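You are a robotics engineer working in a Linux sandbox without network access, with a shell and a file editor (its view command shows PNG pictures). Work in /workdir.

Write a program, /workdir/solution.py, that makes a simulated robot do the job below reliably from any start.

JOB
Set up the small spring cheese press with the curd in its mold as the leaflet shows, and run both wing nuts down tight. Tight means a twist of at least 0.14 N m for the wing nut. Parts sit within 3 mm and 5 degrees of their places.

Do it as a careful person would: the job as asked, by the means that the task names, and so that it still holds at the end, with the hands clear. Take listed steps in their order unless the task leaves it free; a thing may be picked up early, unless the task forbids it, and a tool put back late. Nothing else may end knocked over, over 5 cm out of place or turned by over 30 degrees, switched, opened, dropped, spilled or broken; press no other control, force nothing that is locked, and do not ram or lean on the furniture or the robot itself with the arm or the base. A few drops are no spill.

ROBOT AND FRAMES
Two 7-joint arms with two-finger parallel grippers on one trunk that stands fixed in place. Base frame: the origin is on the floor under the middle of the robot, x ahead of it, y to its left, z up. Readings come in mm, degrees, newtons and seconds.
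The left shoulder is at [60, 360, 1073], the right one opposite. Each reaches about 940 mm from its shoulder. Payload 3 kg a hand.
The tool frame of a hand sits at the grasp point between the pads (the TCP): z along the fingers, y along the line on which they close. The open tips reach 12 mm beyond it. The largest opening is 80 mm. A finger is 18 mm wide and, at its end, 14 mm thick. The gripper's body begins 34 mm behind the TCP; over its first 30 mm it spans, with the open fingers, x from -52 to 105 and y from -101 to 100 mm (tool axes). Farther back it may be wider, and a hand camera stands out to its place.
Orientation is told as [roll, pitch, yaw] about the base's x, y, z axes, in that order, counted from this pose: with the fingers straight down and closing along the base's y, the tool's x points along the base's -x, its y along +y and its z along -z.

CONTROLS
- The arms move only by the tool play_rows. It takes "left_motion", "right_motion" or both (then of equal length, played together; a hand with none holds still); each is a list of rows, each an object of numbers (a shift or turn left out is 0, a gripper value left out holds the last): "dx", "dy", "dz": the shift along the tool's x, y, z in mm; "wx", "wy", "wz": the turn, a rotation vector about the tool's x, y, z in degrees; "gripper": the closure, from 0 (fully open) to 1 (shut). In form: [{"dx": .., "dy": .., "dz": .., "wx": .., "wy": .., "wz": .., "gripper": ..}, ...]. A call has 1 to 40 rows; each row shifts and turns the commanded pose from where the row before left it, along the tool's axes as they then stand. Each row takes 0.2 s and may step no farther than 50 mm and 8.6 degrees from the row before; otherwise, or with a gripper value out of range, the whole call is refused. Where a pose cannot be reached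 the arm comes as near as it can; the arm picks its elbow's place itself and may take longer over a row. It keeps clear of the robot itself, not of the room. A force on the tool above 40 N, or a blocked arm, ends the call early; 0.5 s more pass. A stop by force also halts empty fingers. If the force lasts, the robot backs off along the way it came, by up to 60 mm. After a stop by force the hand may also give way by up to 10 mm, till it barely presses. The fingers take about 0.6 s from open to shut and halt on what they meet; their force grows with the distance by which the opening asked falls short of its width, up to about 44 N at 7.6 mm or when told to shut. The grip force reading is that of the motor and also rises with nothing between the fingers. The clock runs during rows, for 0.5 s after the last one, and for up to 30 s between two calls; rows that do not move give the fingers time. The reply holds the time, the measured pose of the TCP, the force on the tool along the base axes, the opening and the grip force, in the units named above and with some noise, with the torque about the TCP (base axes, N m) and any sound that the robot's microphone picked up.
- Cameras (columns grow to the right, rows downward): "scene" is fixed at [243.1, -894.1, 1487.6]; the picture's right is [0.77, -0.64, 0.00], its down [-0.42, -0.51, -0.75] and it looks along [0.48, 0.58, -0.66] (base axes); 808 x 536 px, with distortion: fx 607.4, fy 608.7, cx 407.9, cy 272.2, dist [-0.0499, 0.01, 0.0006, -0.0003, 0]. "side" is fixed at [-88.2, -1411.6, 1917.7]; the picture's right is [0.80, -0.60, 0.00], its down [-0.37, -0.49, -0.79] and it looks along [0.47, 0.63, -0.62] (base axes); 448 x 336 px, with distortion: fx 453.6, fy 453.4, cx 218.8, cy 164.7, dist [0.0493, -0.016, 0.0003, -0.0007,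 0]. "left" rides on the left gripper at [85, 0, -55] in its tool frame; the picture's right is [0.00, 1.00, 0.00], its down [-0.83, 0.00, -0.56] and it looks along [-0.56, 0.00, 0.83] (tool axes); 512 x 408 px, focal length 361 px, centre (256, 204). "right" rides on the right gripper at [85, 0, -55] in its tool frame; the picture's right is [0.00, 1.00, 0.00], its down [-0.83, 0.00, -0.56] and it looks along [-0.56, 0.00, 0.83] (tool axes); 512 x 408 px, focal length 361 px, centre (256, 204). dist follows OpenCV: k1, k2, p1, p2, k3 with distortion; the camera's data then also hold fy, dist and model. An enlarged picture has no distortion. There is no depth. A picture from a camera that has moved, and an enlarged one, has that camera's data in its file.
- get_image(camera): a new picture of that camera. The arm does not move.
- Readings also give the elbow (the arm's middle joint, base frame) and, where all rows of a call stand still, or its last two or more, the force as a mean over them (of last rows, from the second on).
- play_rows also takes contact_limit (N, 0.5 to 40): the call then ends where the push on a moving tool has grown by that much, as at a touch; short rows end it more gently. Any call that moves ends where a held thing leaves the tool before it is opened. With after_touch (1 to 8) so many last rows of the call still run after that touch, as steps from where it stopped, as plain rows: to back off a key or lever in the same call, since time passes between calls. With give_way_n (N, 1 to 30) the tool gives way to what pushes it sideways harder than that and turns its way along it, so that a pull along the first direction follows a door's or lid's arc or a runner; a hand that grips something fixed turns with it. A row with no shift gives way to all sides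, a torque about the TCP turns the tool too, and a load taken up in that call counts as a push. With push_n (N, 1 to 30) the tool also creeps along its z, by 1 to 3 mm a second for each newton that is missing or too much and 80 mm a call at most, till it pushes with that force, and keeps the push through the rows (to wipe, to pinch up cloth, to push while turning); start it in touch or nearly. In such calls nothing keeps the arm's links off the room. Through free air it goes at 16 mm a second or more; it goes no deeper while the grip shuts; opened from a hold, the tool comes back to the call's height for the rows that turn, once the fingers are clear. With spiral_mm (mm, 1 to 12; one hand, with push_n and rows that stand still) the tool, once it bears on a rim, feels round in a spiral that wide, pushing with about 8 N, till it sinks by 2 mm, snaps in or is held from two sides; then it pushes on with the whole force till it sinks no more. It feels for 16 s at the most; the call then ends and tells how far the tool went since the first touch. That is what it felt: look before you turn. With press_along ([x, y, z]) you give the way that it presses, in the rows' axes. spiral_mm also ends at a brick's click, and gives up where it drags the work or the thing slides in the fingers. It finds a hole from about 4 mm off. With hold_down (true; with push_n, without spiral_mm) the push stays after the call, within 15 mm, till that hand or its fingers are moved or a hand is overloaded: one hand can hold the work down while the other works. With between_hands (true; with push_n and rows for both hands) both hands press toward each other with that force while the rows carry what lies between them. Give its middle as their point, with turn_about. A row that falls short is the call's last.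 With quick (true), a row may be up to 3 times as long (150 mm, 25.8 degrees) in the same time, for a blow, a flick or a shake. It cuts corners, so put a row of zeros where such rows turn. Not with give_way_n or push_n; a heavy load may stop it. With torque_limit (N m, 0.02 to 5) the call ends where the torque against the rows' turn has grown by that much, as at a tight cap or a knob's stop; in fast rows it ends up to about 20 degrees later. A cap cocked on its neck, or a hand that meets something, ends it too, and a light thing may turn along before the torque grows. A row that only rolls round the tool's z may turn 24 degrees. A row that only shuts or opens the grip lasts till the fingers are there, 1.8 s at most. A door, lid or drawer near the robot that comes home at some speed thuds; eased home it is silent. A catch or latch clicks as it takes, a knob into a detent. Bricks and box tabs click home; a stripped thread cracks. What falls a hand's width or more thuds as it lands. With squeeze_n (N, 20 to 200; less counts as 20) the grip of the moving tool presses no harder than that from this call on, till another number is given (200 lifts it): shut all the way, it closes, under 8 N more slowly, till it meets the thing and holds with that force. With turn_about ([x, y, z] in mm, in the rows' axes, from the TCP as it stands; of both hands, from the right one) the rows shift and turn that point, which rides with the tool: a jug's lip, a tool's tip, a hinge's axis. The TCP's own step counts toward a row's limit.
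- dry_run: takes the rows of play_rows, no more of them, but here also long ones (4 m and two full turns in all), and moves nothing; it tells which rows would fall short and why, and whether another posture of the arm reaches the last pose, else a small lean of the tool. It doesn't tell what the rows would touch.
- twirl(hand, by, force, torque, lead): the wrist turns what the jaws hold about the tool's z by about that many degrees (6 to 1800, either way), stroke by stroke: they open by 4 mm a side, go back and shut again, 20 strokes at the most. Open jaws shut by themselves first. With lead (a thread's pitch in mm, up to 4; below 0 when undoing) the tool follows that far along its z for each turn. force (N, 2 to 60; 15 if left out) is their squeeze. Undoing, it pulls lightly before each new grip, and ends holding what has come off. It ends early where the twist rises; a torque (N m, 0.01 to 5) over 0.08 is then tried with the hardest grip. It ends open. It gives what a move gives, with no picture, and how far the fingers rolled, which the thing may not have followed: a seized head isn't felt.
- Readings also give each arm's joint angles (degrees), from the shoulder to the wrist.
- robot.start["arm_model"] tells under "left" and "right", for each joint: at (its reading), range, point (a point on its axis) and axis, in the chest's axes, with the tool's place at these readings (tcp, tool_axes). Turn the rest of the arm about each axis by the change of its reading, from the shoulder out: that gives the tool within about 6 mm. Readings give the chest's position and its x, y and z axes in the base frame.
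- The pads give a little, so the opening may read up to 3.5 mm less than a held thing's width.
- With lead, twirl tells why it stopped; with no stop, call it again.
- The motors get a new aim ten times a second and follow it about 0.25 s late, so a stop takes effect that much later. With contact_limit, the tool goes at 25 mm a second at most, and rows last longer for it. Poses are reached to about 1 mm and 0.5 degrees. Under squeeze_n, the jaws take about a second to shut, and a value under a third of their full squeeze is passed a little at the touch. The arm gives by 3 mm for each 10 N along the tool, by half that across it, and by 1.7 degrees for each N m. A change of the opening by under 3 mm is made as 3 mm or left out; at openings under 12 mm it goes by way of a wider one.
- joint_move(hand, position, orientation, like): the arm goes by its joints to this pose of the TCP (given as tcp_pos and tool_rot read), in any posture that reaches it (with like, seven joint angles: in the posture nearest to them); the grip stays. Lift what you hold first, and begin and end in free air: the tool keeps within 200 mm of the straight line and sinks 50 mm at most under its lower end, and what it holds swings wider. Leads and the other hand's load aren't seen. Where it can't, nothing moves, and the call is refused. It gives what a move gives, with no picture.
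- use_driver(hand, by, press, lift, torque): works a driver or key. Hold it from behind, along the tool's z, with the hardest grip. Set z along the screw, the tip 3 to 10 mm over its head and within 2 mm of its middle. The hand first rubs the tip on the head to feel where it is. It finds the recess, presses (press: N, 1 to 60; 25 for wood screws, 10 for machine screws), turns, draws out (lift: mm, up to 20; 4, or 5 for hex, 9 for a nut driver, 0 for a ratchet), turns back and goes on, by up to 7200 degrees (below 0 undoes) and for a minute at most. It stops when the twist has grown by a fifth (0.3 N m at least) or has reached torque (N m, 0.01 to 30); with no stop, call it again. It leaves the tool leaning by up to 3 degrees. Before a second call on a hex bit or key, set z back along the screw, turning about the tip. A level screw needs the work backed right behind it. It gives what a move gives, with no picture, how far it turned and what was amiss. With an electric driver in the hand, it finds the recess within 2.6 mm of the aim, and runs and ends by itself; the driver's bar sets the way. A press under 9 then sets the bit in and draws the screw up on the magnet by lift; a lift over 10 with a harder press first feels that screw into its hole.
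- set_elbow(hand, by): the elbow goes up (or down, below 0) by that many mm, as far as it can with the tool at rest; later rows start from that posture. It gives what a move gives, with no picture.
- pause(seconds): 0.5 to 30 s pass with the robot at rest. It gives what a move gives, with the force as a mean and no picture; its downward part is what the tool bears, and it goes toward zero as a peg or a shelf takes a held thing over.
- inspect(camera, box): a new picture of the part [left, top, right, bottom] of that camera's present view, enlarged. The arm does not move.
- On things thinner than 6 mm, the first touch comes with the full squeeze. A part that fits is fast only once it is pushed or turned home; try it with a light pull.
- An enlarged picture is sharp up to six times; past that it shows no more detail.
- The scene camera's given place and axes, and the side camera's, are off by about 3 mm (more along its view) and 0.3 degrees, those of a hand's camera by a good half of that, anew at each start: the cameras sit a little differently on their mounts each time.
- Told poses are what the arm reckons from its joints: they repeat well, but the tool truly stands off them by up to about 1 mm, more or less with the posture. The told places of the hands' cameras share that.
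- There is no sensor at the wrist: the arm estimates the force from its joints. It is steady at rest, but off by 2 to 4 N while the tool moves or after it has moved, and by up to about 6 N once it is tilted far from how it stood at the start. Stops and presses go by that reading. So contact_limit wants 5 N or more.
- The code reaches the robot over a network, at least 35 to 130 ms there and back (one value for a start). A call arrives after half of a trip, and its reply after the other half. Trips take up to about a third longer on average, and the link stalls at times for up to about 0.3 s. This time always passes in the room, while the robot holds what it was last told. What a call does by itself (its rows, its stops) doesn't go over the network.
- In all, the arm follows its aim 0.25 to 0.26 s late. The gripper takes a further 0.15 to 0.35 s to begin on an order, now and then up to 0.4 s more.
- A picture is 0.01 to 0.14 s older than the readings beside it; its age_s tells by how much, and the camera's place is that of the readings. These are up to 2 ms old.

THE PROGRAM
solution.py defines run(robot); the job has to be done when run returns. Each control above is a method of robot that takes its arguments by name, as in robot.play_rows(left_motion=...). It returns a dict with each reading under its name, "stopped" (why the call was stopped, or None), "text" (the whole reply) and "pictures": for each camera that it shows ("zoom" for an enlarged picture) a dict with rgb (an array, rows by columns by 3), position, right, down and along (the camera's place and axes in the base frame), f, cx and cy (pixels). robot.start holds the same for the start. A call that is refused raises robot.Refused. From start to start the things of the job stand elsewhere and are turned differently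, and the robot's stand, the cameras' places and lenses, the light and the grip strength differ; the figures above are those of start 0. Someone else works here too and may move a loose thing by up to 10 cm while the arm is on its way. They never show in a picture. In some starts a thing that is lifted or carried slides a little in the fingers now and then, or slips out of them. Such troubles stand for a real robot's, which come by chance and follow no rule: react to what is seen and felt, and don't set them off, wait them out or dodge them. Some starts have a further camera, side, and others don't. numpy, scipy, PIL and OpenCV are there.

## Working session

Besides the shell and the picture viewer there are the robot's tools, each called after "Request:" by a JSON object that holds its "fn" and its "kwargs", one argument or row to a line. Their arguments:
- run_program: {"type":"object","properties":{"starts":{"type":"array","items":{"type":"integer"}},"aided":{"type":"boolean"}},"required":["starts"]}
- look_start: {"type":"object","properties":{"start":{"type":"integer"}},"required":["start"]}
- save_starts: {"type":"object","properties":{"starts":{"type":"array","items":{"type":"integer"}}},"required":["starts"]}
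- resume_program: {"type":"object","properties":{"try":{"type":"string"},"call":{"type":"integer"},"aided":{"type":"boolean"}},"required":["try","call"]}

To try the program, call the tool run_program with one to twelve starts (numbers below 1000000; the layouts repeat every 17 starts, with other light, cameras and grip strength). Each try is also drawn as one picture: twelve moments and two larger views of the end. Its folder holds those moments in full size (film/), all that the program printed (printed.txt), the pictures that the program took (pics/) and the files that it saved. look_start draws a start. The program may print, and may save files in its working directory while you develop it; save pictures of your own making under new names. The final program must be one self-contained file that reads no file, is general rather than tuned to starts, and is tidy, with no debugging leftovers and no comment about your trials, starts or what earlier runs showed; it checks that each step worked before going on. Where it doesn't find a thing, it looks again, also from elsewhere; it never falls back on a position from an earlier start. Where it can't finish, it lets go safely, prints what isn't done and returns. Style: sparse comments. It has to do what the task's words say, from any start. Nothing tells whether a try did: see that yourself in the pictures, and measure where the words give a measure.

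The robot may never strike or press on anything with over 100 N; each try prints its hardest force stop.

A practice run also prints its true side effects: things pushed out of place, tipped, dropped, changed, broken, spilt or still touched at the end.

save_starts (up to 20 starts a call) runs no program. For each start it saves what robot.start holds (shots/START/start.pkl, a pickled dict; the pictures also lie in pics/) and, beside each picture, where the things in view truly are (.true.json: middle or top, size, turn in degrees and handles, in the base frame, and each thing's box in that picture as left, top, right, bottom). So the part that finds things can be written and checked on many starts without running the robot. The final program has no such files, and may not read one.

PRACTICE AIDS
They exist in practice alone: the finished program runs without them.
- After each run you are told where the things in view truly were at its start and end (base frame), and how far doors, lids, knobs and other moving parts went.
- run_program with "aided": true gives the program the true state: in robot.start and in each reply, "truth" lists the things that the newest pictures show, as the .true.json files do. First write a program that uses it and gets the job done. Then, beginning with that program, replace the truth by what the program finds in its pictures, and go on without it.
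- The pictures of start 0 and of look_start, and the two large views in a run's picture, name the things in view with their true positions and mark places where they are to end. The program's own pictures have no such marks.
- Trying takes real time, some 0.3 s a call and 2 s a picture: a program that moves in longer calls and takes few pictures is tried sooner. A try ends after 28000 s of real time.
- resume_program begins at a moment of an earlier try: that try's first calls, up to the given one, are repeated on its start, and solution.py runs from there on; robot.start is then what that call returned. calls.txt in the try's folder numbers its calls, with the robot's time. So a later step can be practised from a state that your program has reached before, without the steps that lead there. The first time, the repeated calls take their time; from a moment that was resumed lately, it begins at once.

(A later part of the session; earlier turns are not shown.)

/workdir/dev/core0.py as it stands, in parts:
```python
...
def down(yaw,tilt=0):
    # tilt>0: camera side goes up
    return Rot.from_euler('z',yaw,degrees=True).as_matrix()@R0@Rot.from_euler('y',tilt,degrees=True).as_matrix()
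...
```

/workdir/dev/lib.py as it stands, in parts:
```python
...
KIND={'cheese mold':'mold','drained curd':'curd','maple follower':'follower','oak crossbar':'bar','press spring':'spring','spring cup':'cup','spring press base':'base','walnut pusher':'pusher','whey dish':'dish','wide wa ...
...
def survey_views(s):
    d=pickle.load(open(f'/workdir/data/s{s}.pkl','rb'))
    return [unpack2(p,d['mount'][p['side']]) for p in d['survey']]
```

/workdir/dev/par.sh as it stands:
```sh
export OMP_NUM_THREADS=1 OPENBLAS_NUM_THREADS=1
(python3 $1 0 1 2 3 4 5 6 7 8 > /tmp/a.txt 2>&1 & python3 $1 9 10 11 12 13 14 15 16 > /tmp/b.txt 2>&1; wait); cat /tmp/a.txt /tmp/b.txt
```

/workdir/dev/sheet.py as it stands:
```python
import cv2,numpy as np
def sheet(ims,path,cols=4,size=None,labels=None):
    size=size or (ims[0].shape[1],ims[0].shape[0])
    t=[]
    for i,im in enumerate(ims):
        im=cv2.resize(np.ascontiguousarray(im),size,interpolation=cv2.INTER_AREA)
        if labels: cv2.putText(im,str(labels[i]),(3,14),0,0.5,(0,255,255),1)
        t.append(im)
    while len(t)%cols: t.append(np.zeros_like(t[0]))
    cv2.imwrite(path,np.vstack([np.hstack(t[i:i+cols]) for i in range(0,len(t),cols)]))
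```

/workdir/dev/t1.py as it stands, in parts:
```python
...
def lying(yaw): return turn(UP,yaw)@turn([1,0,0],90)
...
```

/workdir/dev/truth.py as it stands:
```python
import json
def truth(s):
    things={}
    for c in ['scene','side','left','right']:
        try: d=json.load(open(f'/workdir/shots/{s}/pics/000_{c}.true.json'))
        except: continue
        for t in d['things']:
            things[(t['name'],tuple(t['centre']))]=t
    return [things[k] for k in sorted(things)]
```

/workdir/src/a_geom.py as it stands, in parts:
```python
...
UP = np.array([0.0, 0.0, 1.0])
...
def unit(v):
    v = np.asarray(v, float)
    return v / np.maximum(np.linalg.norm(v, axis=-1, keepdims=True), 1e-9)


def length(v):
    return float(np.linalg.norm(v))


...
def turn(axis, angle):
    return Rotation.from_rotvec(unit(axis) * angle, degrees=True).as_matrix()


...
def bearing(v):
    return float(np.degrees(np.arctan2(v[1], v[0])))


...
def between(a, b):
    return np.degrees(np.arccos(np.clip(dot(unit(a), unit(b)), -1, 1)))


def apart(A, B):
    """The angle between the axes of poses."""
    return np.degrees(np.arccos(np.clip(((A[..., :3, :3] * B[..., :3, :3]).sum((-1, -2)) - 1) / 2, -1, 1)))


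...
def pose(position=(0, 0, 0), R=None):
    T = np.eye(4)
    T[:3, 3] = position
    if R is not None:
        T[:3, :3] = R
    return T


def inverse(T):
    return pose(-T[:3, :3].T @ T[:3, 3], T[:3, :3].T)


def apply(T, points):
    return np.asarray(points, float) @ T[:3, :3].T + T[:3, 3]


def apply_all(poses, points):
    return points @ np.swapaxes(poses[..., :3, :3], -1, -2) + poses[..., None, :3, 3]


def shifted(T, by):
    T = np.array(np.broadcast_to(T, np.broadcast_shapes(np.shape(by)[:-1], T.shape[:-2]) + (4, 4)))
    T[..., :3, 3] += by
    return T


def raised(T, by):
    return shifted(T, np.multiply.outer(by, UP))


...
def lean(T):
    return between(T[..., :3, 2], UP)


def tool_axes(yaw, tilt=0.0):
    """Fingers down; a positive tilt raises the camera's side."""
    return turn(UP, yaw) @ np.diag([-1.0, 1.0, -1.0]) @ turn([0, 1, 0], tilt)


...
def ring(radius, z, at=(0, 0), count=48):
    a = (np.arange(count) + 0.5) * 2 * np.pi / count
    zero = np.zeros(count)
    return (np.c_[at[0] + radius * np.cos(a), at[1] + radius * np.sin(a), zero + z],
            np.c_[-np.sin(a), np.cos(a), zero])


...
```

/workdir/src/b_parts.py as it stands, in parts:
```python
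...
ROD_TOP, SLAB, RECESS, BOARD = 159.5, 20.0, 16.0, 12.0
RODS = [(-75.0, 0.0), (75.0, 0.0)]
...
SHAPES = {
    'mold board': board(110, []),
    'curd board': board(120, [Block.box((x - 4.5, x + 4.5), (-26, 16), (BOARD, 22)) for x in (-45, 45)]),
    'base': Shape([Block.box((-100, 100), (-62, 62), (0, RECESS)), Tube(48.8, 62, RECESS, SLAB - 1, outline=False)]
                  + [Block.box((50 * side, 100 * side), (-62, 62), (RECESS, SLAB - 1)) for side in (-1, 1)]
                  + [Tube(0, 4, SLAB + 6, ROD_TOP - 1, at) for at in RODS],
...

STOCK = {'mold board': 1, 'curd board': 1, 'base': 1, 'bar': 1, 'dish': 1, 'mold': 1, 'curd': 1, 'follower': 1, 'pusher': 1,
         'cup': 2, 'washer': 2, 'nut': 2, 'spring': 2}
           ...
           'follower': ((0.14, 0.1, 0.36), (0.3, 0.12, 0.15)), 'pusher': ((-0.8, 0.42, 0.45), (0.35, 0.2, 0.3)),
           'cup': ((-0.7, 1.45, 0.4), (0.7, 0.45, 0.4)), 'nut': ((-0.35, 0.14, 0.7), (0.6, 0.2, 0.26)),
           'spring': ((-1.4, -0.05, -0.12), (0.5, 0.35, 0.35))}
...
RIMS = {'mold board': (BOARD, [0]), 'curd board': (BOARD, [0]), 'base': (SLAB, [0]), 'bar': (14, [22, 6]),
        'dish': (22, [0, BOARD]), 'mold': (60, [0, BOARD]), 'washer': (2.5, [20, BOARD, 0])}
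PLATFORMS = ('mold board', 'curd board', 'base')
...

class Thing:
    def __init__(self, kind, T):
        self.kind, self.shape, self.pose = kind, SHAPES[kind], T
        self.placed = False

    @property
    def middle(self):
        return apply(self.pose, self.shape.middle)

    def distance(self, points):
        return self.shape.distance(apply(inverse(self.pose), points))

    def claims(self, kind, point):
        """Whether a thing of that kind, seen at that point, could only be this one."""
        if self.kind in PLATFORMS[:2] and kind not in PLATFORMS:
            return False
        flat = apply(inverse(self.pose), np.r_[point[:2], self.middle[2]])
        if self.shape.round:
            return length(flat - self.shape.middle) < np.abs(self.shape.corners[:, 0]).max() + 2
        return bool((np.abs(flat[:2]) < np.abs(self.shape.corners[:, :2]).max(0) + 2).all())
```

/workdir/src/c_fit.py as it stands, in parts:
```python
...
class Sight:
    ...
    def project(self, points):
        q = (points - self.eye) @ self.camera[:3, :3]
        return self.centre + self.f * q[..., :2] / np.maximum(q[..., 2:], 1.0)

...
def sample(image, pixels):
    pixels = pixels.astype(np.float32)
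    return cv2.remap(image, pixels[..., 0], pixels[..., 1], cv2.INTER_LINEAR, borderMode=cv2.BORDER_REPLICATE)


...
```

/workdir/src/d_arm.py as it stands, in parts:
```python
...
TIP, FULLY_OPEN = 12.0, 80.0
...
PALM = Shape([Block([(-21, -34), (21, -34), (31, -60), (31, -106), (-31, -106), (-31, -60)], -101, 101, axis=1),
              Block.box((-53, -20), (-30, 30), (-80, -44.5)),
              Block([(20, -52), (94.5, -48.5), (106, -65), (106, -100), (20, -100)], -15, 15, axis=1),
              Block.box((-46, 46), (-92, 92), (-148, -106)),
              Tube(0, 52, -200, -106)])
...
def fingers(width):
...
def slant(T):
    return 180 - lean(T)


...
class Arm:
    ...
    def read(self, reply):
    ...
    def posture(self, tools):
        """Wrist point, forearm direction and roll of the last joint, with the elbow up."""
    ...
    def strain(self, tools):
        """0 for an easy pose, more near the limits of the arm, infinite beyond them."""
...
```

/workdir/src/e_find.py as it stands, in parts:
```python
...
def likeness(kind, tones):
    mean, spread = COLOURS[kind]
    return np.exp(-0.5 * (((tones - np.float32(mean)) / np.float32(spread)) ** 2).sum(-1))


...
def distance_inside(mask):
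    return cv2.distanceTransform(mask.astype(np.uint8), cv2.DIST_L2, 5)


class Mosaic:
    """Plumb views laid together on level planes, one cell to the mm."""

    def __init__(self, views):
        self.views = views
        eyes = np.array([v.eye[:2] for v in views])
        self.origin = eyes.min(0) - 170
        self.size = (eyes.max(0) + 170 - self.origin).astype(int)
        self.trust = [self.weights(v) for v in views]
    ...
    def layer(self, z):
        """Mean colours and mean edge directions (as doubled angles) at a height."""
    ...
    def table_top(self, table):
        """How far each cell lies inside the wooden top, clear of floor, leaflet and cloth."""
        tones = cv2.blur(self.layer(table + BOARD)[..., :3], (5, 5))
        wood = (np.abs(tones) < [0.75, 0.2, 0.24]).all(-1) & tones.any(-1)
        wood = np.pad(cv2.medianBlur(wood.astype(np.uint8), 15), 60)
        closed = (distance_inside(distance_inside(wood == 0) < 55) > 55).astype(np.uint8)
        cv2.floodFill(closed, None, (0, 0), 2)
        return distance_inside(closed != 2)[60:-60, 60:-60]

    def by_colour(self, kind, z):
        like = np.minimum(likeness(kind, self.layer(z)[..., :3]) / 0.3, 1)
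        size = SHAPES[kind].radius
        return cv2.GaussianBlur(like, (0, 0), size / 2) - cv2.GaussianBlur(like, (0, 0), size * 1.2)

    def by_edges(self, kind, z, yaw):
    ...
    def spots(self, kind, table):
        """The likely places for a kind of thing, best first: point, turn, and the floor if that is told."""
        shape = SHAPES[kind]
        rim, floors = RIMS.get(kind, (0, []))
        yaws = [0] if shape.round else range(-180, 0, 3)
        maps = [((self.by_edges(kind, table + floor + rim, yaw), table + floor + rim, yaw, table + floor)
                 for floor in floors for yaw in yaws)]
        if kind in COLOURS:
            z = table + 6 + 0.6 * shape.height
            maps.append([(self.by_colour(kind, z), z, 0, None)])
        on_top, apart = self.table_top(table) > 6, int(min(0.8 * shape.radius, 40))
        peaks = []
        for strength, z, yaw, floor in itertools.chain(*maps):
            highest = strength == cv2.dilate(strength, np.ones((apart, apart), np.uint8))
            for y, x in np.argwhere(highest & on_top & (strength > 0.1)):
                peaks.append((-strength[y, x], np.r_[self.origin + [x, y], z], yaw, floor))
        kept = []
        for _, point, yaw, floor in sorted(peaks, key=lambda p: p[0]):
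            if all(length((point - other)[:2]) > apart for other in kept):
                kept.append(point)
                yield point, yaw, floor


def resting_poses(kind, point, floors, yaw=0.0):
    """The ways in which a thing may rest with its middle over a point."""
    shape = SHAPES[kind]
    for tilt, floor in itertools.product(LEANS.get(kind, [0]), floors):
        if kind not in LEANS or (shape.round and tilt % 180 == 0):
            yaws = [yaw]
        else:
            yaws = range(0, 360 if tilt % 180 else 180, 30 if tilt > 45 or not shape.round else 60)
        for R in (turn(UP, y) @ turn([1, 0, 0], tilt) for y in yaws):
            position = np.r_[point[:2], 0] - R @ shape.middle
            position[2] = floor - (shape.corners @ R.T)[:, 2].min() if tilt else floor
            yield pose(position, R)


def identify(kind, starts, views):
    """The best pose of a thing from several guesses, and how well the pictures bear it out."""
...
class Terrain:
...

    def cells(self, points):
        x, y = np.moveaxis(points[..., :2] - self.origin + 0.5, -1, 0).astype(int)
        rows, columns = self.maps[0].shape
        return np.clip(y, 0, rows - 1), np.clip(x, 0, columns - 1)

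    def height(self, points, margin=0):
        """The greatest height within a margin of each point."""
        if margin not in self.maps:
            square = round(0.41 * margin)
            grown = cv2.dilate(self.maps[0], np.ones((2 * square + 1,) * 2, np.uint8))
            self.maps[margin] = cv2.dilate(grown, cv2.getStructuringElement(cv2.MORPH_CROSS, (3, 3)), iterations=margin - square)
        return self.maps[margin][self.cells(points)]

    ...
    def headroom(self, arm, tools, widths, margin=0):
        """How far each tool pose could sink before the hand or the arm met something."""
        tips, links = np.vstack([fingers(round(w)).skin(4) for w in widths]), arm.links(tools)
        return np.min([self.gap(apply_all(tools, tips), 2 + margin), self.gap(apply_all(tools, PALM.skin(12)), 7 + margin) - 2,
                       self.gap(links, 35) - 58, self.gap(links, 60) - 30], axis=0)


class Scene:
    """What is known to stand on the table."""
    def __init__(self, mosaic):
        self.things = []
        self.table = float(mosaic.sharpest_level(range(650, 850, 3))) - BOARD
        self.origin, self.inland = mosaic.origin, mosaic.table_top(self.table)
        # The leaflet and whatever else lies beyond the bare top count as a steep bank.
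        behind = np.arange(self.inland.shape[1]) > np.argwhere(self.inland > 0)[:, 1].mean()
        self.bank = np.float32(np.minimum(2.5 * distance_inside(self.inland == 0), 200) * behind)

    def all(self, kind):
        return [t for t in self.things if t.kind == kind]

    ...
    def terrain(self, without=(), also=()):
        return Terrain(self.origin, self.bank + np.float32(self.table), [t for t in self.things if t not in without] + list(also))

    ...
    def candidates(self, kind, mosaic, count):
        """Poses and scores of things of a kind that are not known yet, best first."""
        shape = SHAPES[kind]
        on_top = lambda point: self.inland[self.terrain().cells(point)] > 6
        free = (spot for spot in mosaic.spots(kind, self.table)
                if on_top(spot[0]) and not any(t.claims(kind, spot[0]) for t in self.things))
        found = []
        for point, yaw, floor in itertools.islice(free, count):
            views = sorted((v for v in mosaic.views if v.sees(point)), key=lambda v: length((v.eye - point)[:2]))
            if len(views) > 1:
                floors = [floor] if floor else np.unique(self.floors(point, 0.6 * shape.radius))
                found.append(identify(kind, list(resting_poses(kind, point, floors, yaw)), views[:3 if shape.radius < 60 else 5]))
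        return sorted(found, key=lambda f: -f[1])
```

View /workdir/pics/m.png

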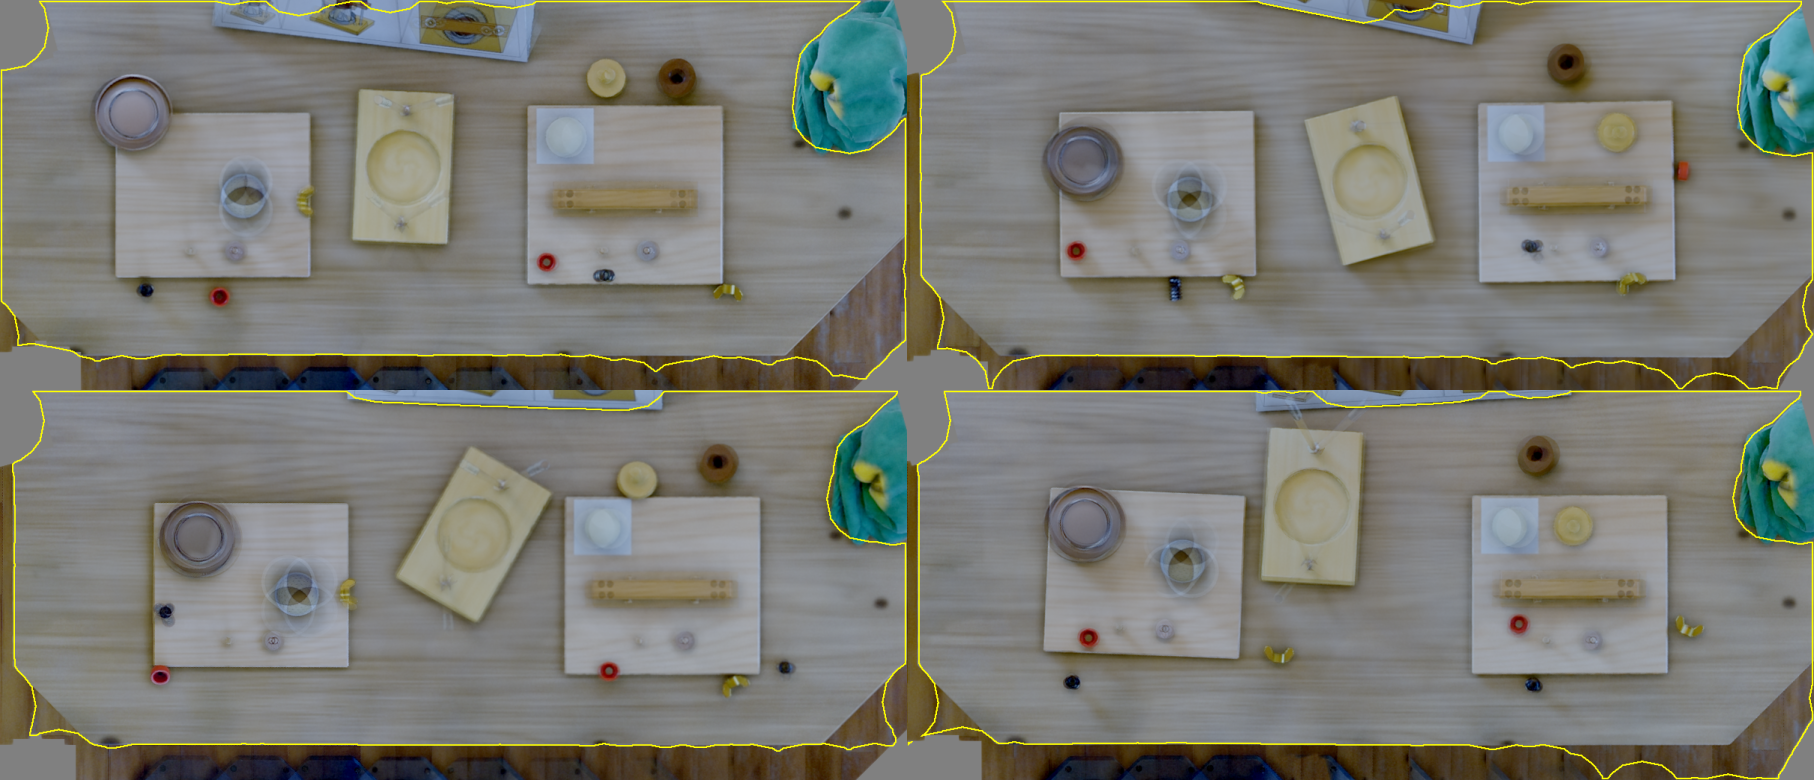

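```bash
cd /workdir; python3 - <<'E'
def sub(path,a,b):
    s=open(path).read(); assert s.count(a)==1,(path,a,s.count(a)); open(path,'w').write(s.replace(a,b))
e='src/e_find.py'
sub(e,'''        cv2.floodFill(closed, None, (0, 0), 2)
        return distance_inside(closed != 2)[60:-60, 60:-60]
''','''        cv2.floodFill(closed, None, (0, 0), 2)
        top = (closed != 2)[60:-60, 60:-60].astype(np.uint8)
        cold = cv2.medianBlur(((tones[..., 1] < -0.2) | (tones[..., 2] < -0.2)).astype(np.uint8), 7)
        for patch in cv2.findContours(cold, cv2.RETR_EXTERNAL, cv2.CHAIN_APPROX_SIMPLE)[0]:
            if patch[:, 0, 0].max() > self.size[0] - 12 and len(patch) > 20:
                cv2.fillConvexPoly(top, cv2.convexHull(patch), 0)
        return distance_inside(top)
''')
sub(e,"        on_top, apart = self.table_top(table) > 6, int(min(0.8 * shape.radius, 40))\n","        gap = int(min(0.8 * shape.radius, 40))\n")
sub(e,"np.ones((apart, apart), np.uint8)","np.ones((gap, gap), np.uint8)")
sub(e,"highest & on_top & (strength","highest & (strength")
sub(e,"for _, point, yaw, floor in sorted","for strength, point, yaw, floor in sorted")
sub(e,"> apart for other","> gap for other")
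sub(e,"yield point, yaw, floor","yield point, yaw, floor, -strength")
sub(e,"best first: point, turn, and the floor if that is told.","best first: point, turn, the floor if that is told, and strength.")
sub(e,'''        on_top = lambda point: self.inland[self.terrain().cells(point)] > 6
        free = (spot for spot in mosaic.spots(kind, self.table)
                if on_top(spot[0]) and not any(t.claims(kind, spot[0]) for t in self.things))
        found = []
        for point, yaw, floor in itertools.islice(free, count):''','''        free = (spot for spot in mosaic.spots(kind, self.table)
                if self.inland(spot[0]) > 6 and not any(t.claims(kind, spot[0]) for t in self.things))
        found = []
        for point, yaw, floor, strength in itertools.islice(free, count):''')
sub(e,"views[:3 if shape.radius < 60 else 5]))","views[:3 if shape.radius < 60 else 5])+(strength,floor))")
sub(e,'''    def cells(self, points):
        x, y = np.moveaxis(points[..., :2] - self.origin + 0.5, -1, 0).astype(int)
        rows, columns = self.maps[0].shape
        return np.clip(y, 0, rows - 1), np.clip(x, 0, columns - 1)

''','')
sub(e,"return self.maps[margin][self.cells(points)]","return look_up(self.maps[margin], self.origin, points)")
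sub(e,'''class Mosaic:''','''def look_up(grid, origin, points):
    x, y = np.moveaxis(points[..., :2] - origin + 0.5, -1, 0).astype(int)
    return grid[np.clip(y, 0, grid.shape[0] - 1), np.clip(x, 0, grid.shape[1] - 1)]


class Mosaic:''')
sub(e,'''        self.origin, self.inland = mosaic.origin, mosaic.table_top(self.table)
''','''        self.origin, self.top = mosaic.origin, mosaic.table_top(self.table)
''')
sub(e,'''        behind = np.arange(self.inland.shape[1]) > np.argwhere(self.inland > 0)[:, 1].mean()
        self.bank = np.float32(np.minimum(2.5 * distance_inside(self.inland == 0), 200) * behind)
''','''        behind = np.arange(self.top.shape[1]) > np.argwhere(self.top > 0)[:, 1].mean()
        self.bank = np.float32(np.minimum(2.5 * distance_inside(self.top == 0), 200) * behind)

    def inland(self, points):
        return look_up(self.top, self.origin, points)
''')
b='src/b_parts.py'
sub(b,"'washer': (2.5, [20, BOARD, 0])}","'pusher': (30, [0, BOARD]), 'washer': (2.5, [20, BOARD, 0])}")
sub(b,"STOCK = {'mold board': 1, 'curd board': 1,","STOCK = {'curd board': 1, 'mold board': 1,")
E
cat > dev/t4.py <<'E'
import sys,time; sys.path.insert(0,'/workdir/dev')
from lib import *
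np.set_printoptions(precision=2,suppress=True)
for s in map(int,sys.argv[1:]):
    t0=time.time()
    vs=survey_views(s); m=Mosaic(vs); sc=Scene(m); tb=sc.table; sc.table=745
    tr=truth(s); line=[]
    for k,n in STOCK.items():
        c=sc.candidates(k,m,n+2)
        tt=[t for t in tr if KIND.get(t['name'])==k]
        out=[]; used=0
        for i,(T,score,strength,floor) in enumerate(c):
            mid=apply(T,SHAPES[k].middle)
            t=min(tt,key=lambda t:length(mid-t['centre'])) if tt else None
            d=length(mid-t['centre']) if t else 0
            good=d<20
            if good and used<n: sc.things.append(Thing(k,T)); used+=1
            if k in('pusher','nut','spring','cup','follower','curd','mold'):
                out.append(('' if good else '~')+'%.0f,%.0f%s'%(score*100,strength*100,'e' if floor else '')+('!!(d%.0f T%.0f/%.0f)'%(d,lean(T),t['tilt']) if good and (d>5 or abs(lean(T)-t['tilt'])>10) else ''))
        if out: line.append(k[:3]+' '+' '.join(out[:n+1]))
        if used<n: line.append('MISSING '+k)
    print(s,'%.0f'%tb,' '.join(line),flush=True)
E
sh dev/par.sh dev/t4.py
```

```text
0 743 mol 65,87e ~27,46 cur 37,48 ~3,13 fol 46,45 ~8,16 pus 56,79e ~7,39e cup 54,46 43,44 nut 29,36 28,41 ~14,23 spr 37,44 34,45!!(d4 T85/0) ~15,27
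1 743 mol 51,83e ~39,45 cur 42,51 ~2,14 fol 38,40 ~11,19 pus 41,75e ~17,38e cup 48,41 48,50 nut 26,34 23,37 ~20,35 spr 25,44!!(d9 T86/0) 24,32 ~9,16
2 740 mol 59,84e ~37,49 cur 35,50 fol 35,38 ~5,38 pus 46,80e ~14,44e cup 53,44 53,42 nut 22,35 ~15,34 ~11,34 MISSING nut spr 35,42!!(d5 T85/0) ~33,19 25,39
3 746 mol 62,88e ~29,40 cur 39,49 fol 42,46 ~5,14 pus 44,86e ~2,44e cup 44,50 38,41 nut 29,42 27,37 ~14,21 spr 36,44 23,36 ~14,30
4 743 mol 50,83e ~34,53 cur 34,50 ~27,11 fol 31,32 ~5,43 pus 44,85e ~6,43e cup 53,45 45,49 nut 25,41 ~10,30 ~8,36 MISSING nut spr 28,38 20,42!!(d5 T85/90) ~15,29
5 746 mol 61,86e ~40,49 cur 35,49 fol 40,48 ~7,12 pus ~3,41e MISSING pusher cup 60,39 47,51 nut 35,36 33,34 ~11,23 spr ~34,26 31,38 30,39
6 746 mol 62,85e ~36,51 cur 38,50 fol 44,46 ~7,20 pus 51,74e ~20,34e cup 59,52 45,41 nut 23,38 17,38 ~9,32 spr 37,47!!(d8 T86/0) ~31,26 27,37
7 737 mol 54,82e ~39,39 cur 39,50 fol 41,36 ~6,14 pus 51,85e ~10,40e cup 52,42 44,38 nut 31,30 23,36 ~20,25 spr 34,40 28,38 ~15,33
8 746 mol 63,89e ~36,49 cur 44,50 ~4,17 fol 43,44 ~6,18 pus 55,65e ~4,45e cup 57,48 52,41 nut 27,37 24,38 ~10,32 spr 36,44 25,43
9 746 mol 62,86e ~24,48 cur 37,49 ~3,23 fol 39,45 ~9,27 pus 40,81e ~13,34e cup 50,46 43,40 nut 30,39 22,39!!(d18 T85/90) ~20,32 spr 21,38 ~15,32 ~6,17 MISSING spring
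10 746 mol 60,87e ~28,50 cur 38,49 fol 42,37 ~4,20 pus 51,83e ~18,39e cup 54,48 51,42 nut 26,37 23,33 ~12,32 spr 27,43 22,42
11 743 mol 48,71e ~33,48 cur 37,51 ~25,27 fol 34,43 ~7,25 pus 50,84e ~17,28 cup 48,42 39,51 nut 22,37 21,41 ~16,32 spr ~30,27 25,41 24,38
12 746 mol 63,86e ~43,34e cur 34,51 fol 45,49 ~5,15 pus 38,82e ~6,36e cup 61,42 33,45 nut 32,40 20,38 ~10,25 spr 27,44 26,39
13 743 mol 48,88e ~38,48 cur 35,49 ~3,14 fol 41,45 ~16,25 pus 48,88e ~6,38e cup 43,47 36,50!!(d2 T13/0) nut 25,38 23,35 ~18,22 spr 23,41 22,39 ~15,27
14 746 mol 56,89e ~24,51 cur 65,45 ~21,49 fol 48,45 ~5,14 pus 44,86e ~13,41e cup 45,44 45,40 nut 32,36 ~18,24 17,34 spr ~30,23 28,44!!(d8 T102/0) 25,38
15 746 mol 46,84e ~41,47 cur 43,49 fol 44,47 ~7,15 pus 62,74e ~12,46e cup 62,41 40,43 nut 26,37 26,40 spr 22,43 14,42!!(d5 T81/90) ~13,24
16 743 mol 53,82e ~30,54 cur 42,51 ~26,12 fol 35,33 ~7,34 pus 50,80e ~10,35 cup 56,41 42,53 nut 20,42 ~19,26 15,32!!(d10 T125/124) spr 29,40!!(d7 T96/0) ~26,24 25,38
```

```bash
cd /workdir; cat > /tmp/v.py <<'E'
import sys; sys.path.insert(0,'/workdir/dev')
from lib import *
ims=[]
for s in (5,9,2,4):
    m=Mosaic(survey_views(s)); L=m.layer(757)[...,:3]
    top=m.table_top(745)
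    im=np.clip(128+np.dstack([L[...,0]-0.9*L[...,2],L[...,0]-0.25*L[...,1]+0.3*L[...,2],L[...,0]+0.4*L[...,1]+0.3*L[...,2]])*90,0,255).astype(np.uint8)
    im[(top>0)&(top<2.5)]=(0,255,255)
    for k,col in (('nut',(255,0,0)),('spring',(255,0,255))):
        for p,_,_,st in itertools.islice(m.spots(k,745),6): cv2.circle(im,tuple(int(v) for v in p[:2]-m.origin),int(st*50),col,1)
    ims.append(im[::-1,::-1].transpose(1,0,2))
sheet(ims,'/workdir/pics/m.png',cols=2,size=(907,390))
E
python3 /tmp/v.py
```

```text
(no output)
```

View /workdir/pics/m.png

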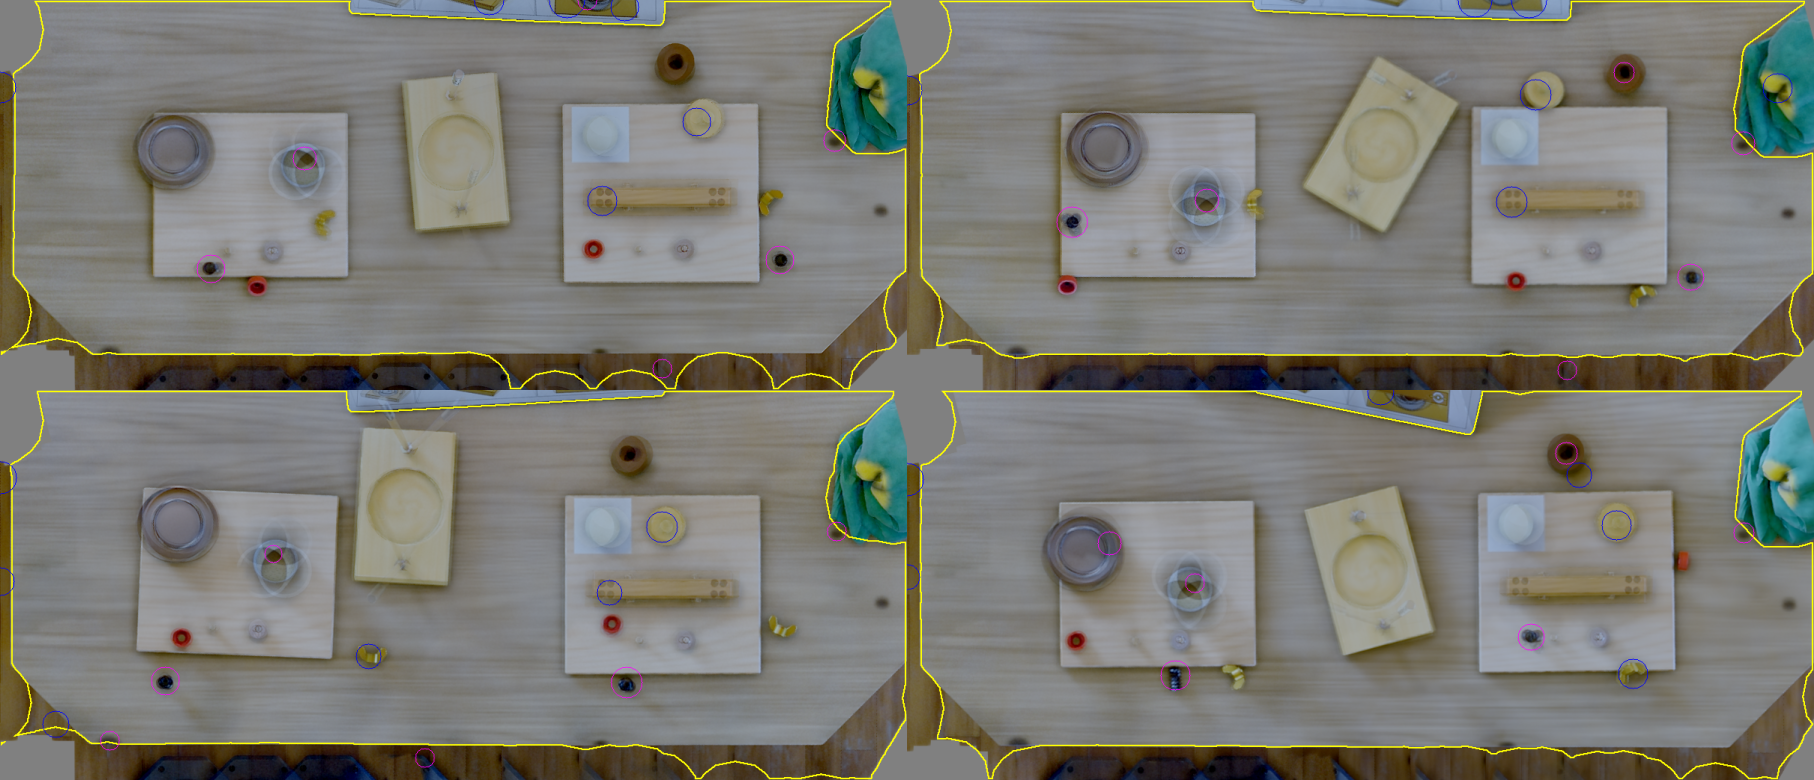

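```bash
cd /workdir; cat > /tmp/v.py <<'E'
import sys; sys.path.insert(0,'/workdir/dev')
from lib import *
np.set_printoptions(precision=2,suppress=True)
acc={}
for s in range(17):
    m=Mosaic(survey_views(s))
    for t in truth(s):
        k=KIND.get(t['name'])
        if k in('nut','bar','follower','base','pusher'):
            c=np.array(t['centre']); z=c[2]+3 if k!='base' else 765
            L=m.layer(z)[...,:3]; x,y=(c[:2]-m.origin).astype(int)
            p=L[y-20:y+21,x-20:x+21].reshape(-1,3)
            p=p[np.argsort(-p[:,2])[:300]]
            acc.setdefault(k,[]).append(p.mean(0))
    L=m.layer(757)[...,:3]
    acc.setdefault('floor',[]).extend([look_up(cv2.blur(L,(9,9)),m.origin,np.array([x,y,0.])) for x,y in ((525,-500),(525,-600),(540,-740),(700,418),(520,300))])
    acc.setdefault('table',[]).extend([look_up(cv2.blur(L,(9,9)),m.origin,np.array([x,y,0.])) for x,y in ((570,-500),(570,-200),(570,200),(700,370),(900,370),(680,-750))])
for k,v in acc.items():
    v=np.array(v); print(k,len(v),'mean',v.mean(0),'sd',v.std(0),'min',v.min(0),'max',v.max(0))
E
python3 /tmp/v.py
```

```text
follower 17 mean [-0.01  0.14  0.45] sd [0.05 0.02 0.06] min [-0.1   0.1   0.35] max [0.08 0.17 0.54]
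bar 17 mean [-0.28  0.28  0.49] sd [0.08 0.01 0.04] min [-0.48  0.25  0.43] max [-0.16  0.29  0.57]
base 17 mean [0.2  0.07 0.24] sd [0.04 0.02 0.05] min [0.13 0.05 0.14] max [0.29 0.1  0.32]
pusher 17 mean [-0.88  0.42  0.53] sd [0.06 0.04 0.07] min [-0.98  0.32  0.36] max [-0.74  0.5   0.65]
nut 34 mean [-0.4   0.22  0.86] sd [0.13 0.07 0.1 ] min [-0.61  0.04  0.63] max [-0.12  0.35  1.1 ]
floor 85 mean [-0.56  0.23  0.24] sd [0.23 0.1  0.14] min [-0.9  0.   0. ] max [0.   0.41 0.62]
table 102 mean [ 0.03 -0.02  0.  ] sd [0.06 0.03 0.05] min [-0.1  -0.07 -0.1 ] max [0.18 0.04 0.13]
```

```bash
cd /workdir; python3 - <<'E'
def sub(path,a,b):
    s=open(path).read(); assert s.count(a)==1,(path,a,s.count(a)); open(path,'w').write(s.replace(a,b))
e='src/e_find.py'
sub(e,"(np.abs(tones) < [0.75, 0.2, 0.24]).all(-1) & tones.any(-1)","(np.abs(tones) < [0.75, 0.2, 0.24]).all(-1) & (tones @ [-1, 3, 0] < 0.65) & tones.any(-1)")
sub(e,"like = np.minimum(likeness(kind, self.layer(z)[..., :3]) / 0.3, 1)","like = np.clip(likeness(kind, self.layer(z)[..., :3]) / 0.3 - 0.4, 0, 1)")
sub(e,"if len(views) > 1:","if views:")
sub('src/b_parts.py',"'nut': ((-0.35, 0.14, 0.7), (0.6, 0.2, 0.26))","'nut': ((-0.4, 0.2, 0.88), (0.65, 0.2, 0.24))")
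E
sh dev/par.sh dev/t4.py
```

```text
0 743 mol 65,87e ~30,37e cur 37,50 fol 46,53 pus 56,79e ~7,39e cup 54,43 43,41 nut 37,28 29,23 spr 37,40 34,43!!(d3 T85/0) ~15,11
1 743 mol 51,83e ~44,35e cur 42,52 fol 38,53 pus 41,75e ~17,38e cup 48,36 48,44 nut 36,26 30,25 spr 28,41!!(d4 T93/0) 24,29
2 740 mol 59,84e ~24,36e cur 35,52 fol 35,52 ~5,25 pus 46,80e ~14,44e cup 53,39 53,39 nut 32,17 32,27 spr 35,38!!(d5 T85/0) 25,37
3 746 mol 62,88e ~27,38e cur 39,50 fol 43,53 pus 44,86e ~6,32e cup 44,48 38,37 nut 38,29 36,25 spr 36,41 23,35 ~14,14
4 743 mol 50,83e ~34,46 cur 34,53 fol 31,47 ~8,14 pus 44,85e ~6,43e cup 53,40 45,47 nut 31,25 20,15 ~9,18 spr 28,33 20,39!!(d5 T85/90) ~15,14
5 746 mol 61,86e ~40,36 cur 35,50 fol 40,55 pus 54,86e ~13,34 cup 59,34 37,48 nut 43,30 40,29 spr 31,36 30,35 ~17,16
6 746 mol 62,85e ~37,44 cur 38,51 fol 45,52 ~9,11 pus 51,74e ~20,34e cup 59,48 45,37 nut 31,26 26,25 spr 36,45!!(d8 T86/0) 27,34 ~7,34
7 737 mol 54,82e ~40,35e cur 39,50 fol 41,51 pus 51,85e ~10,40e cup 52,38 45,34 nut 35,25 30,27 spr 34,35 ~29,25 28,34
8 746 mol 63,89e ~33,38 cur 44,51 fol 43,51 pus 55,65e ~11,35 cup 57,43 52,38 nut 37,28 34,27 spr 36,38 25,39 ~15,12
9 746 mol 62,86e ~31,36 cur 36,51 fol 39,53 ~19,21 pus 40,81e ~13,34e cup 50,40 43,35 nut 36,27 28,25 spr 21,33 ~15,17 MISSING spring
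10 746 mol 60,87e ~28,37 cur 38,51 fol 42,48 ~8,15 pus 51,83e ~18,39e cup 54,43 51,39 nut 32,26 32,17 spr 27,38 21,42 ~13,13
11 743 mol 48,71e ~4,31e cur 37,52 fol 34,54 ~7,15 pus 50,84e ~10,28e cup 48,39 39,47 nut 29,30 28,28 ~16,10 spr ~30,23 25,38 24,36
12 746 mol 63,86e ~43,34e cur 34,52 fol 45,56 pus 38,82e ~6,36e cup 61,40 34,43 nut 42,32 24,29 spr 27,41 26,36 ~17,18
13 743 mol 48,88e ~22,38 cur 35,50 fol 40,51 ~16,14 pus 48,88e ~24,31e cup 43,45 36,45!!(d2 T13/0) nut 33,25 31,23 spr 23,38 22,37!!(d5 T96/0) ~13,10
14 746 mol 56,89e ~47,51 cur 65,46 ~10,51 fol 48,49 pus 44,86e ~13,41e cup 45,41 45,37 nut 36,27 29,21 spr 28,39!!(d8 T102/0) 24,34 ~19,11
15 746 mol 46,84e ~26,40e cur 43,51 fol 44,51 pus 62,74e ~12,46e cup 62,38 40,40 nut 39,29 37,25 spr 22,39 17,41
16 743 mol 53,82e ~40,50 cur 42,52 fol 35,44 ~7,30 pus 50,80e ~12,38 cup 56,39 42,48 nut 30,19 27,30 spr 29,37!!(d6 T96/0) 25,34 ~10,29
```

```bash
cd /workdir; python3 - <<'E'
def sub(path,a,b):
    s=open(path).read(); assert s.count(a)==1,(path,a,s.count(a)); open(path,'w').write(s.replace(a,b))
e='src/e_find.py'
sub(e,"found.append(identify(kind, list(resting_poses(kind, point, floors, yaw)), views[:3 if shape.radius < 60 else 5])+(strength,floor))\n        return sorted(found, key=lambda f: -f[1])",
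"""T, score = identify(kind, list(resting_poses(kind, point, floors, yaw)), views[:3 if shape.radius < 60 else 5])
                found.append((score * strength, T, score))
        return [f[1:] for f in sorted(found, key=lambda f: -f[0])]""")
sub(e,'''def resting_poses(''','''def colour_middle(kind, point, views):
    """The middle of the patch of a kind's colour near a point."""
    reach = 1.6 * SHAPES[kind].radius
    cells = point + np.stack(np.meshgrid(*2 * [np.linspace(-reach, reach, 41)], [0]), -1).reshape(-1, 3)
    like = np.mean([np.clip(likeness(kind, sample(v.tones, v.project(cells)[None])[0]) / 0.3 - 0.4, 0, 1) for v in views], axis=0)
    for _ in range(4):
        weight = like ** 2 * np.exp(-((cells - point) ** 2).sum(1) / (0.8 * reach) ** 2) + 1e-6
        point = weight @ cells / weight.sum()
    return point


def resting_poses(''')
E
cat > src/f_plan.py <<'EOF'


# ---------------------------------------------------------------- planning

ALL_ROUND = tuple(range(0, 360, 15))

# The turns at which the jaws may close on each thing, and its holds: the point pinched, the width there, its depth on the pads.
HOLDS = {'base': ((90, 270), [((0, y, ROD_TOP - 13), 8, 3) for y in (-75, 75)]),
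         'dish': (ALL_ROUND, [((0, y, z), 2, 7) for z in (17, 20) for y in (-47, 47)]),
         'mold': (ALL_ROUND, [((0, 0, z), 58.5, 3) for z in (48, 32)]),
         'curd': (ALL_ROUND, [((0, 0, z), 49.5, 6) for z in (34, 22)]),
         'follower': (ALL_ROUND, [((0, 0, 26), 16, 6), ((0, 0, 7), 50.7, 6)]),
         'pusher': (ALL_ROUND, [((0, 0, z), 47, 3) for z in (20, 15)]),
         'bar': ((0, 180), [((x, 0, 7.5), 32, 5.5) for x in (0, -15, 15)]),
         'cup': (ALL_ROUND, [((0, 0, 6), 25, 7)]),
         'spring': (ALL_ROUND, [((0, 0, z), 16.6, 5) for z in (20, 14)]),
         'washer': (ALL_ROUND, [((0, 0, 1.25), 25, 8.5)]),
         'nut': ((90, 270), [((0, 0, 13), 38.5, 5)])}

Grasp = collections.namedtuple('Grasp', 'cost arm tool width opening')
Release = collections.namedtuple('Release', 'cost tool fall final')
# Poses where a thing is to go, their costs, how far it may be let fall there, and from what height it comes down.
Goal = collections.namedtuple('Goal', 'poses costs fall rise')


def spun(T, angles):
    return T @ np.array([pose(R=turn(UP, a)) for a in angles])


@functools.lru_cache(None)
def ways_to_hold(kind):
    """Tool poses in the frame of a thing, with the widths held and their costs."""
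    spins, holds = HOLDS[kind]
    skin, ways = SHAPES[kind].skin(3), []
    for (rank, (pinch, width, depth)), pitch in itertools.product(enumerate(holds), range(-180, 180, 4)):
        tools = spun(pose(), spins) @ pose(pinch, tool_axes(0, pitch)) @ pose([0, 0, -depth])
        points = apply(inverse(tools[0]), skin)
        if PALM.distance(points).min() > 3 and fingers(round(width + 7)).distance(points).min() > 1:
            ways.append((tools, width, 0.3 * rank))
    return ways


def squared_up(thing):
    """A thing's pose, turned about its own axis so that level jaws are among the ways to hold it."""
    T, axis = thing.pose, thing.pose[:3, 2]
    if 10 < lean(T) < 170 and (thing.shape.round or 50 < lean(T) < 130):
        level = unit(np.cross(UP, axis))
        level *= 1 if level @ T[:3, 0] > 0 else -1
        if thing.shape.round or between(level, T[:3, 0]) < 30:
            return pose(T[:3, 3], np.c_[level, np.cross(axis, level), axis])
    return T


class Planner:
    """Chooses how to take a thing and where to let it go; doubt shuffles the choices after a failure."""

    def __init__(self, scene, arms, thing, goal, doubt=0.0):
        self.scene, self.arms, self.thing, self.goal, self.doubt = scene, arms, thing, goal, doubt
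        self.terrain = scene.terrain(without=[thing])
        self.random = np.random.default_rng(int(100 * doubt))

    def jitter(self, costs):
        return costs + self.doubt * self.random.random(np.shape(costs))

    def grasps(self, arm):
        frame, found = squared_up(self.thing), []
        for tools, width, cost in ways_to_hold(self.thing.kind):
            tools = frame @ tools
            tools = tools[(slant(tools) < 55) & (np.abs(tools[:, 2, 1]) < 0.4)]
            costs = cost + arm.strain(tools) + (slant(tools) / 45) ** 2 + (tools[:, 2, 1] / 0.25) ** 2 + apart(tools, arm.tool) / 200
            tools, costs = tools[np.isfinite(costs)], self.jitter(costs[np.isfinite(costs)])
            options = []
            for spare in (14, 7) if len(tools) else ():
                widths = [width, min(width + spare, FULLY_OPEN)]
                lift = np.maximum(0.8 - self.terrain.headroom(arm, tools, widths), 0)
                cramped = self.terrain.headroom(arm, tools, widths, 3) + lift < 0
                total = np.where(lift < 4.2, costs + 0.06 * lift ** 2 + cramped + (spare < 10), np.inf)
                i = total.argmin()
                options.append(Grasp(total[i], arm, raised(tools[i], lift[i]), *widths))
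            found += sorted((g for g in options if np.isfinite(g.cost)), key=lambda g: g.cost)[:1]
        return found

    def release(self, arm, load, width, goal, final):
        """The best of a goal's poses for a thing that sits in the hand as load does."""
        tools = goal.poses @ inverse(load)
        costs = goal.costs + np.maximum(arm.strain(tools), arm.strain(raised(tools, goal.rise))) + (slant(tools) / 40) ** 2
        if final and self.thing.kind == 'nut':
            costs = costs + np.abs(arm.posture(tools)[2] - 90) / 30 + np.where(slant(tools) > 5, np.inf, 0)
        costs = np.where(slant(tools) < 66, self.jitter(costs), np.inf)
        order = np.argsort(costs)[:np.isfinite(costs).sum()]
        best = Release(np.inf, None, 0, final)
        for chunk in np.array_split(order[:1500], 1 + min(len(order), 1500) // 100):
            if not len(chunk) or costs[chunk[0]] > best.cost:
                break
            widths = [width, min(width + 8, FULLY_OPEN)]
            fall = np.maximum(0.8 - self.terrain.headroom(arm, tools[chunk], widths), 0)
            cramped = self.terrain.headroom(arm, tools[chunk], widths, 3) + fall < 0
            total = np.where(fall <= goal.fall, costs[chunk] + fall / goal.fall + 0.5 * cramped, np.inf)
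            i = total.argmin()
            if total[i] < best.cost:
                best = Release(total[i], tools[chunk[i]], fall[i], final)
        return best

    @functools.cached_property
    def spots(self):
        """Flat, free places on the table and the boards, with their costs."""
        terrain, size = self.scene.terrain([self.thing], self.scene.reserved), self.thing.shape.radius
        rows, columns = self.scene.top.shape
        points = np.stack(np.meshgrid(np.arange(0, columns, 20), np.arange(0, rows, 20), [0.0]), -1).reshape(-1, 3)
        points[:, :2] += self.scene.origin
        points[:, 2] = terrain.height(points)
        lowest = terrain.height(points[:, None] + ring(size + 8, 0, count=12)[0]).min(1)
        good = ((self.scene.inland(points) > size + 35) & (terrain.height(points, int(size + 14)) < lowest + 1.5)
                & (points[:, 2] < self.scene.table + BOARD + 2))
        points = points[good]
        costs = (np.linalg.norm(points - self.thing.middle, axis=1) / 300 + np.maximum(1 - self.scene.inland(points) / 110, 0) * 3
                 + (terrain.height(points, 70) > points[:, 2] + 20) + (terrain.height(points, 110) > points[:, 2] + 90))
        costs += np.min([self.onward(points, 0, 0), self.onward(points, 180, 0)], axis=0).clip(0, 4)
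        order = np.argsort(self.jitter(costs))[:60]
        return points[order], costs[order]

    def onward(self, points, yaw, tilt, terrain=None):
        """The cost of gripping again at these points: upright by an arm that reaches the goal, else by any."""
        tools = shifted(pose(R=tool_axes(yaw, tilt)), points + 17 * UP)
        costs = []
        for arm in self.arms:
            onward = 0 if tilt else arm.strain(shifted(spun(pose(R=tool_axes(0)), (0, 180)), self.scene.stand(self.thing))).min()
            blocked = terrain.headroom(arm, tools, [self.thing.shape.radius * 2 + 10]) < 0 if terrain else False
            costs.append(np.where(blocked, np.inf, arm.strain(tools) + onward))
        return np.min(costs, axis=0)

    @functools.lru_cache(None)
    def next_grips(self, rest):
        """For each turn and spot, the cost of the next grip on a thing left upright or lying."""
        terrain = self.scene.terrain([self.thing], self.scene.reserved)
        first, second = ([self.onward(self.spots[0], yaw + flip, tilt if rest else 0, terrain) for yaw in ALL_ROUND]
                         for flip, tilt in ((0, 46), (180, -30)))
        return np.minimum(first, second)

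    def rests(self, load, rest):
        """Poses for setting a held thing down, upright or lying, to take it afresh."""
        shape = self.thing.shape
        topples = np.degrees(np.arctan2(FEET.get(self.thing.kind, shape.radius), shape.height / 2))
        misses = {tilt: abs(lean(pose(R=tool_axes(0, tilt)) @ load) - rest) for tilt in range(-32, 52, 4)}
        tilts = sorted((t for t in misses if misses[t] < (25 if rest else 0.55 * min(topples, 45))),
                       key=lambda t: (misses[t] / 12) ** 2 + (t / 45) ** 2)[:4]
        poses, costs = [np.zeros((0, 4, 4))], [np.zeros(0)]
        for tilt, yaw in itertools.product(tilts, ALL_ROUND):
            R = tool_axes(yaw, tilt) @ load[:3, :3]
            origin = np.r_[-(R @ shape.middle)[:2], 0.3 - (shape.corners @ R.T)[:, 2].min()]
            poses.append(shifted(pose(origin, R), self.spots[0]))
            next_yaw = bearing(R[:, 2]) if rest else yaw
            costs.append(self.spots[1] + self.next_grips(rest)[round(next_yaw / 15) % 24] + (misses[tilt] / 14) ** 2)
        return Goal(np.concatenate(poses), np.concatenate(costs), 2.0, 50)

    def stages(self):
        """Straight to the goal, else stood up on the way, else laid down the better way round."""
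        if self.goal:
            yield 0, lambda load: self.goal
        if self.thing.kind != 'base':
            yield 5, lambda load: self.rests(load, 0)
            yield 11, lambda load: self.rests(load, 90)

    def onward_from(self, grasps, loads):
        best = np.inf, None, None
        for (toll, goal), (grasp, load) in itertools.product(self.stages(), list(zip(grasps, loads))):
            if toll + grasp.cost < best[0]:
                release = self.release(grasp.arm, load, grasp.width, goal(load), toll == 0)
                if toll + grasp.cost + release.cost < best[0]:
                    best = toll + grasp.cost + release.cost, grasp, release
        return best[1:]

    def grasp(self):
        grasps = sorted((g for arm in self.arms for g in self.grasps(arm)), key=lambda g: g.cost)
        return self.onward_from(grasps, [inverse(g.tool) @ self.thing.pose for g in grasps])[0]

    def let_go(self, arm):
        return self.onward_from([Grasp(0, arm, arm.tool, arm.width, 0)], [arm.load])[1]


def sites(scene, arms):
    """Poses for the base where the arms can work on it from straight above, with their costs."""
    base = scene.all('base')[0]
    small = [t for t in scene.things if t.shape.radius < 30]
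    terrain, cluttered = scene.terrain([base] + small), scene.terrain([base])
    xs, ys = (np.arange(0, n, 10) + o for n, o in zip(scene.top.shape[::-1], scene.origin))
    middles = np.stack(np.meshgrid(xs, ys, [scene.table]), -1).reshape(-1, 3)
    poses = np.concatenate([shifted(pose(R=turn(UP, yaw)), middles[scene.inland(middles) > 70]) for yaw in range(0, 180, 15)])
    poses = np.concatenate([poses, base.pose[None]])
    footprint = apply_all(poses, np.stack(np.meshgrid(np.linspace(-100, 100, 14), np.linspace(-62, 62, 9), [0]), -1).reshape(-1, 3))
    free = (terrain.height(footprint, 8).max(1) < scene.table + 3) & (scene.inland(footprint).min(1) > 22)
    poses, footprint = poses[free], footprint[free]
    points = apply_all(poses, np.array([(*RODS[0], ROD_TOP), (*RODS[1], ROD_TOP), (0, 0, 60)]))
    strains = np.array([arm.strain(shifted(spun(pose(R=tool_axes(0)), (0, 120, 240)), points[:, :, None])).min(-1) for arm in arms])
    costs = (2 * strains.sum(-1).min(0) + np.minimum(strains[..., :2].min(-1), 2).sum(0) + np.minimum(strains[..., 2], 2).sum(0)
             + 1.5 * (cluttered.height(footprint, 25).max(1) > terrain.height(footprint, 25).max(1) + 1)
             + np.maximum(1 - scene.inland(footprint).min(1) / 50, 0) + np.linalg.norm(poses[:, :3, 3] - base.pose[:3, 3], axis=1) / 400)
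    return poses, costs
EOF
python3 - <<'E'
def sub(path,a,b):
    s=open(path).read(); assert s.count(a)==1,(path,a,s.count(a)); open(path,'w').write(s.replace(a,b))
sub('/workdir/src/b_parts.py',"\n\nclass Thing:","""FEET = {'nut': 8.4, 'spring': 8.3, 'cup': 12.5, 'mold': 29, 'curd': 23, 'pusher': 23}


class Thing:""")
E
```

```text
(no output)
```

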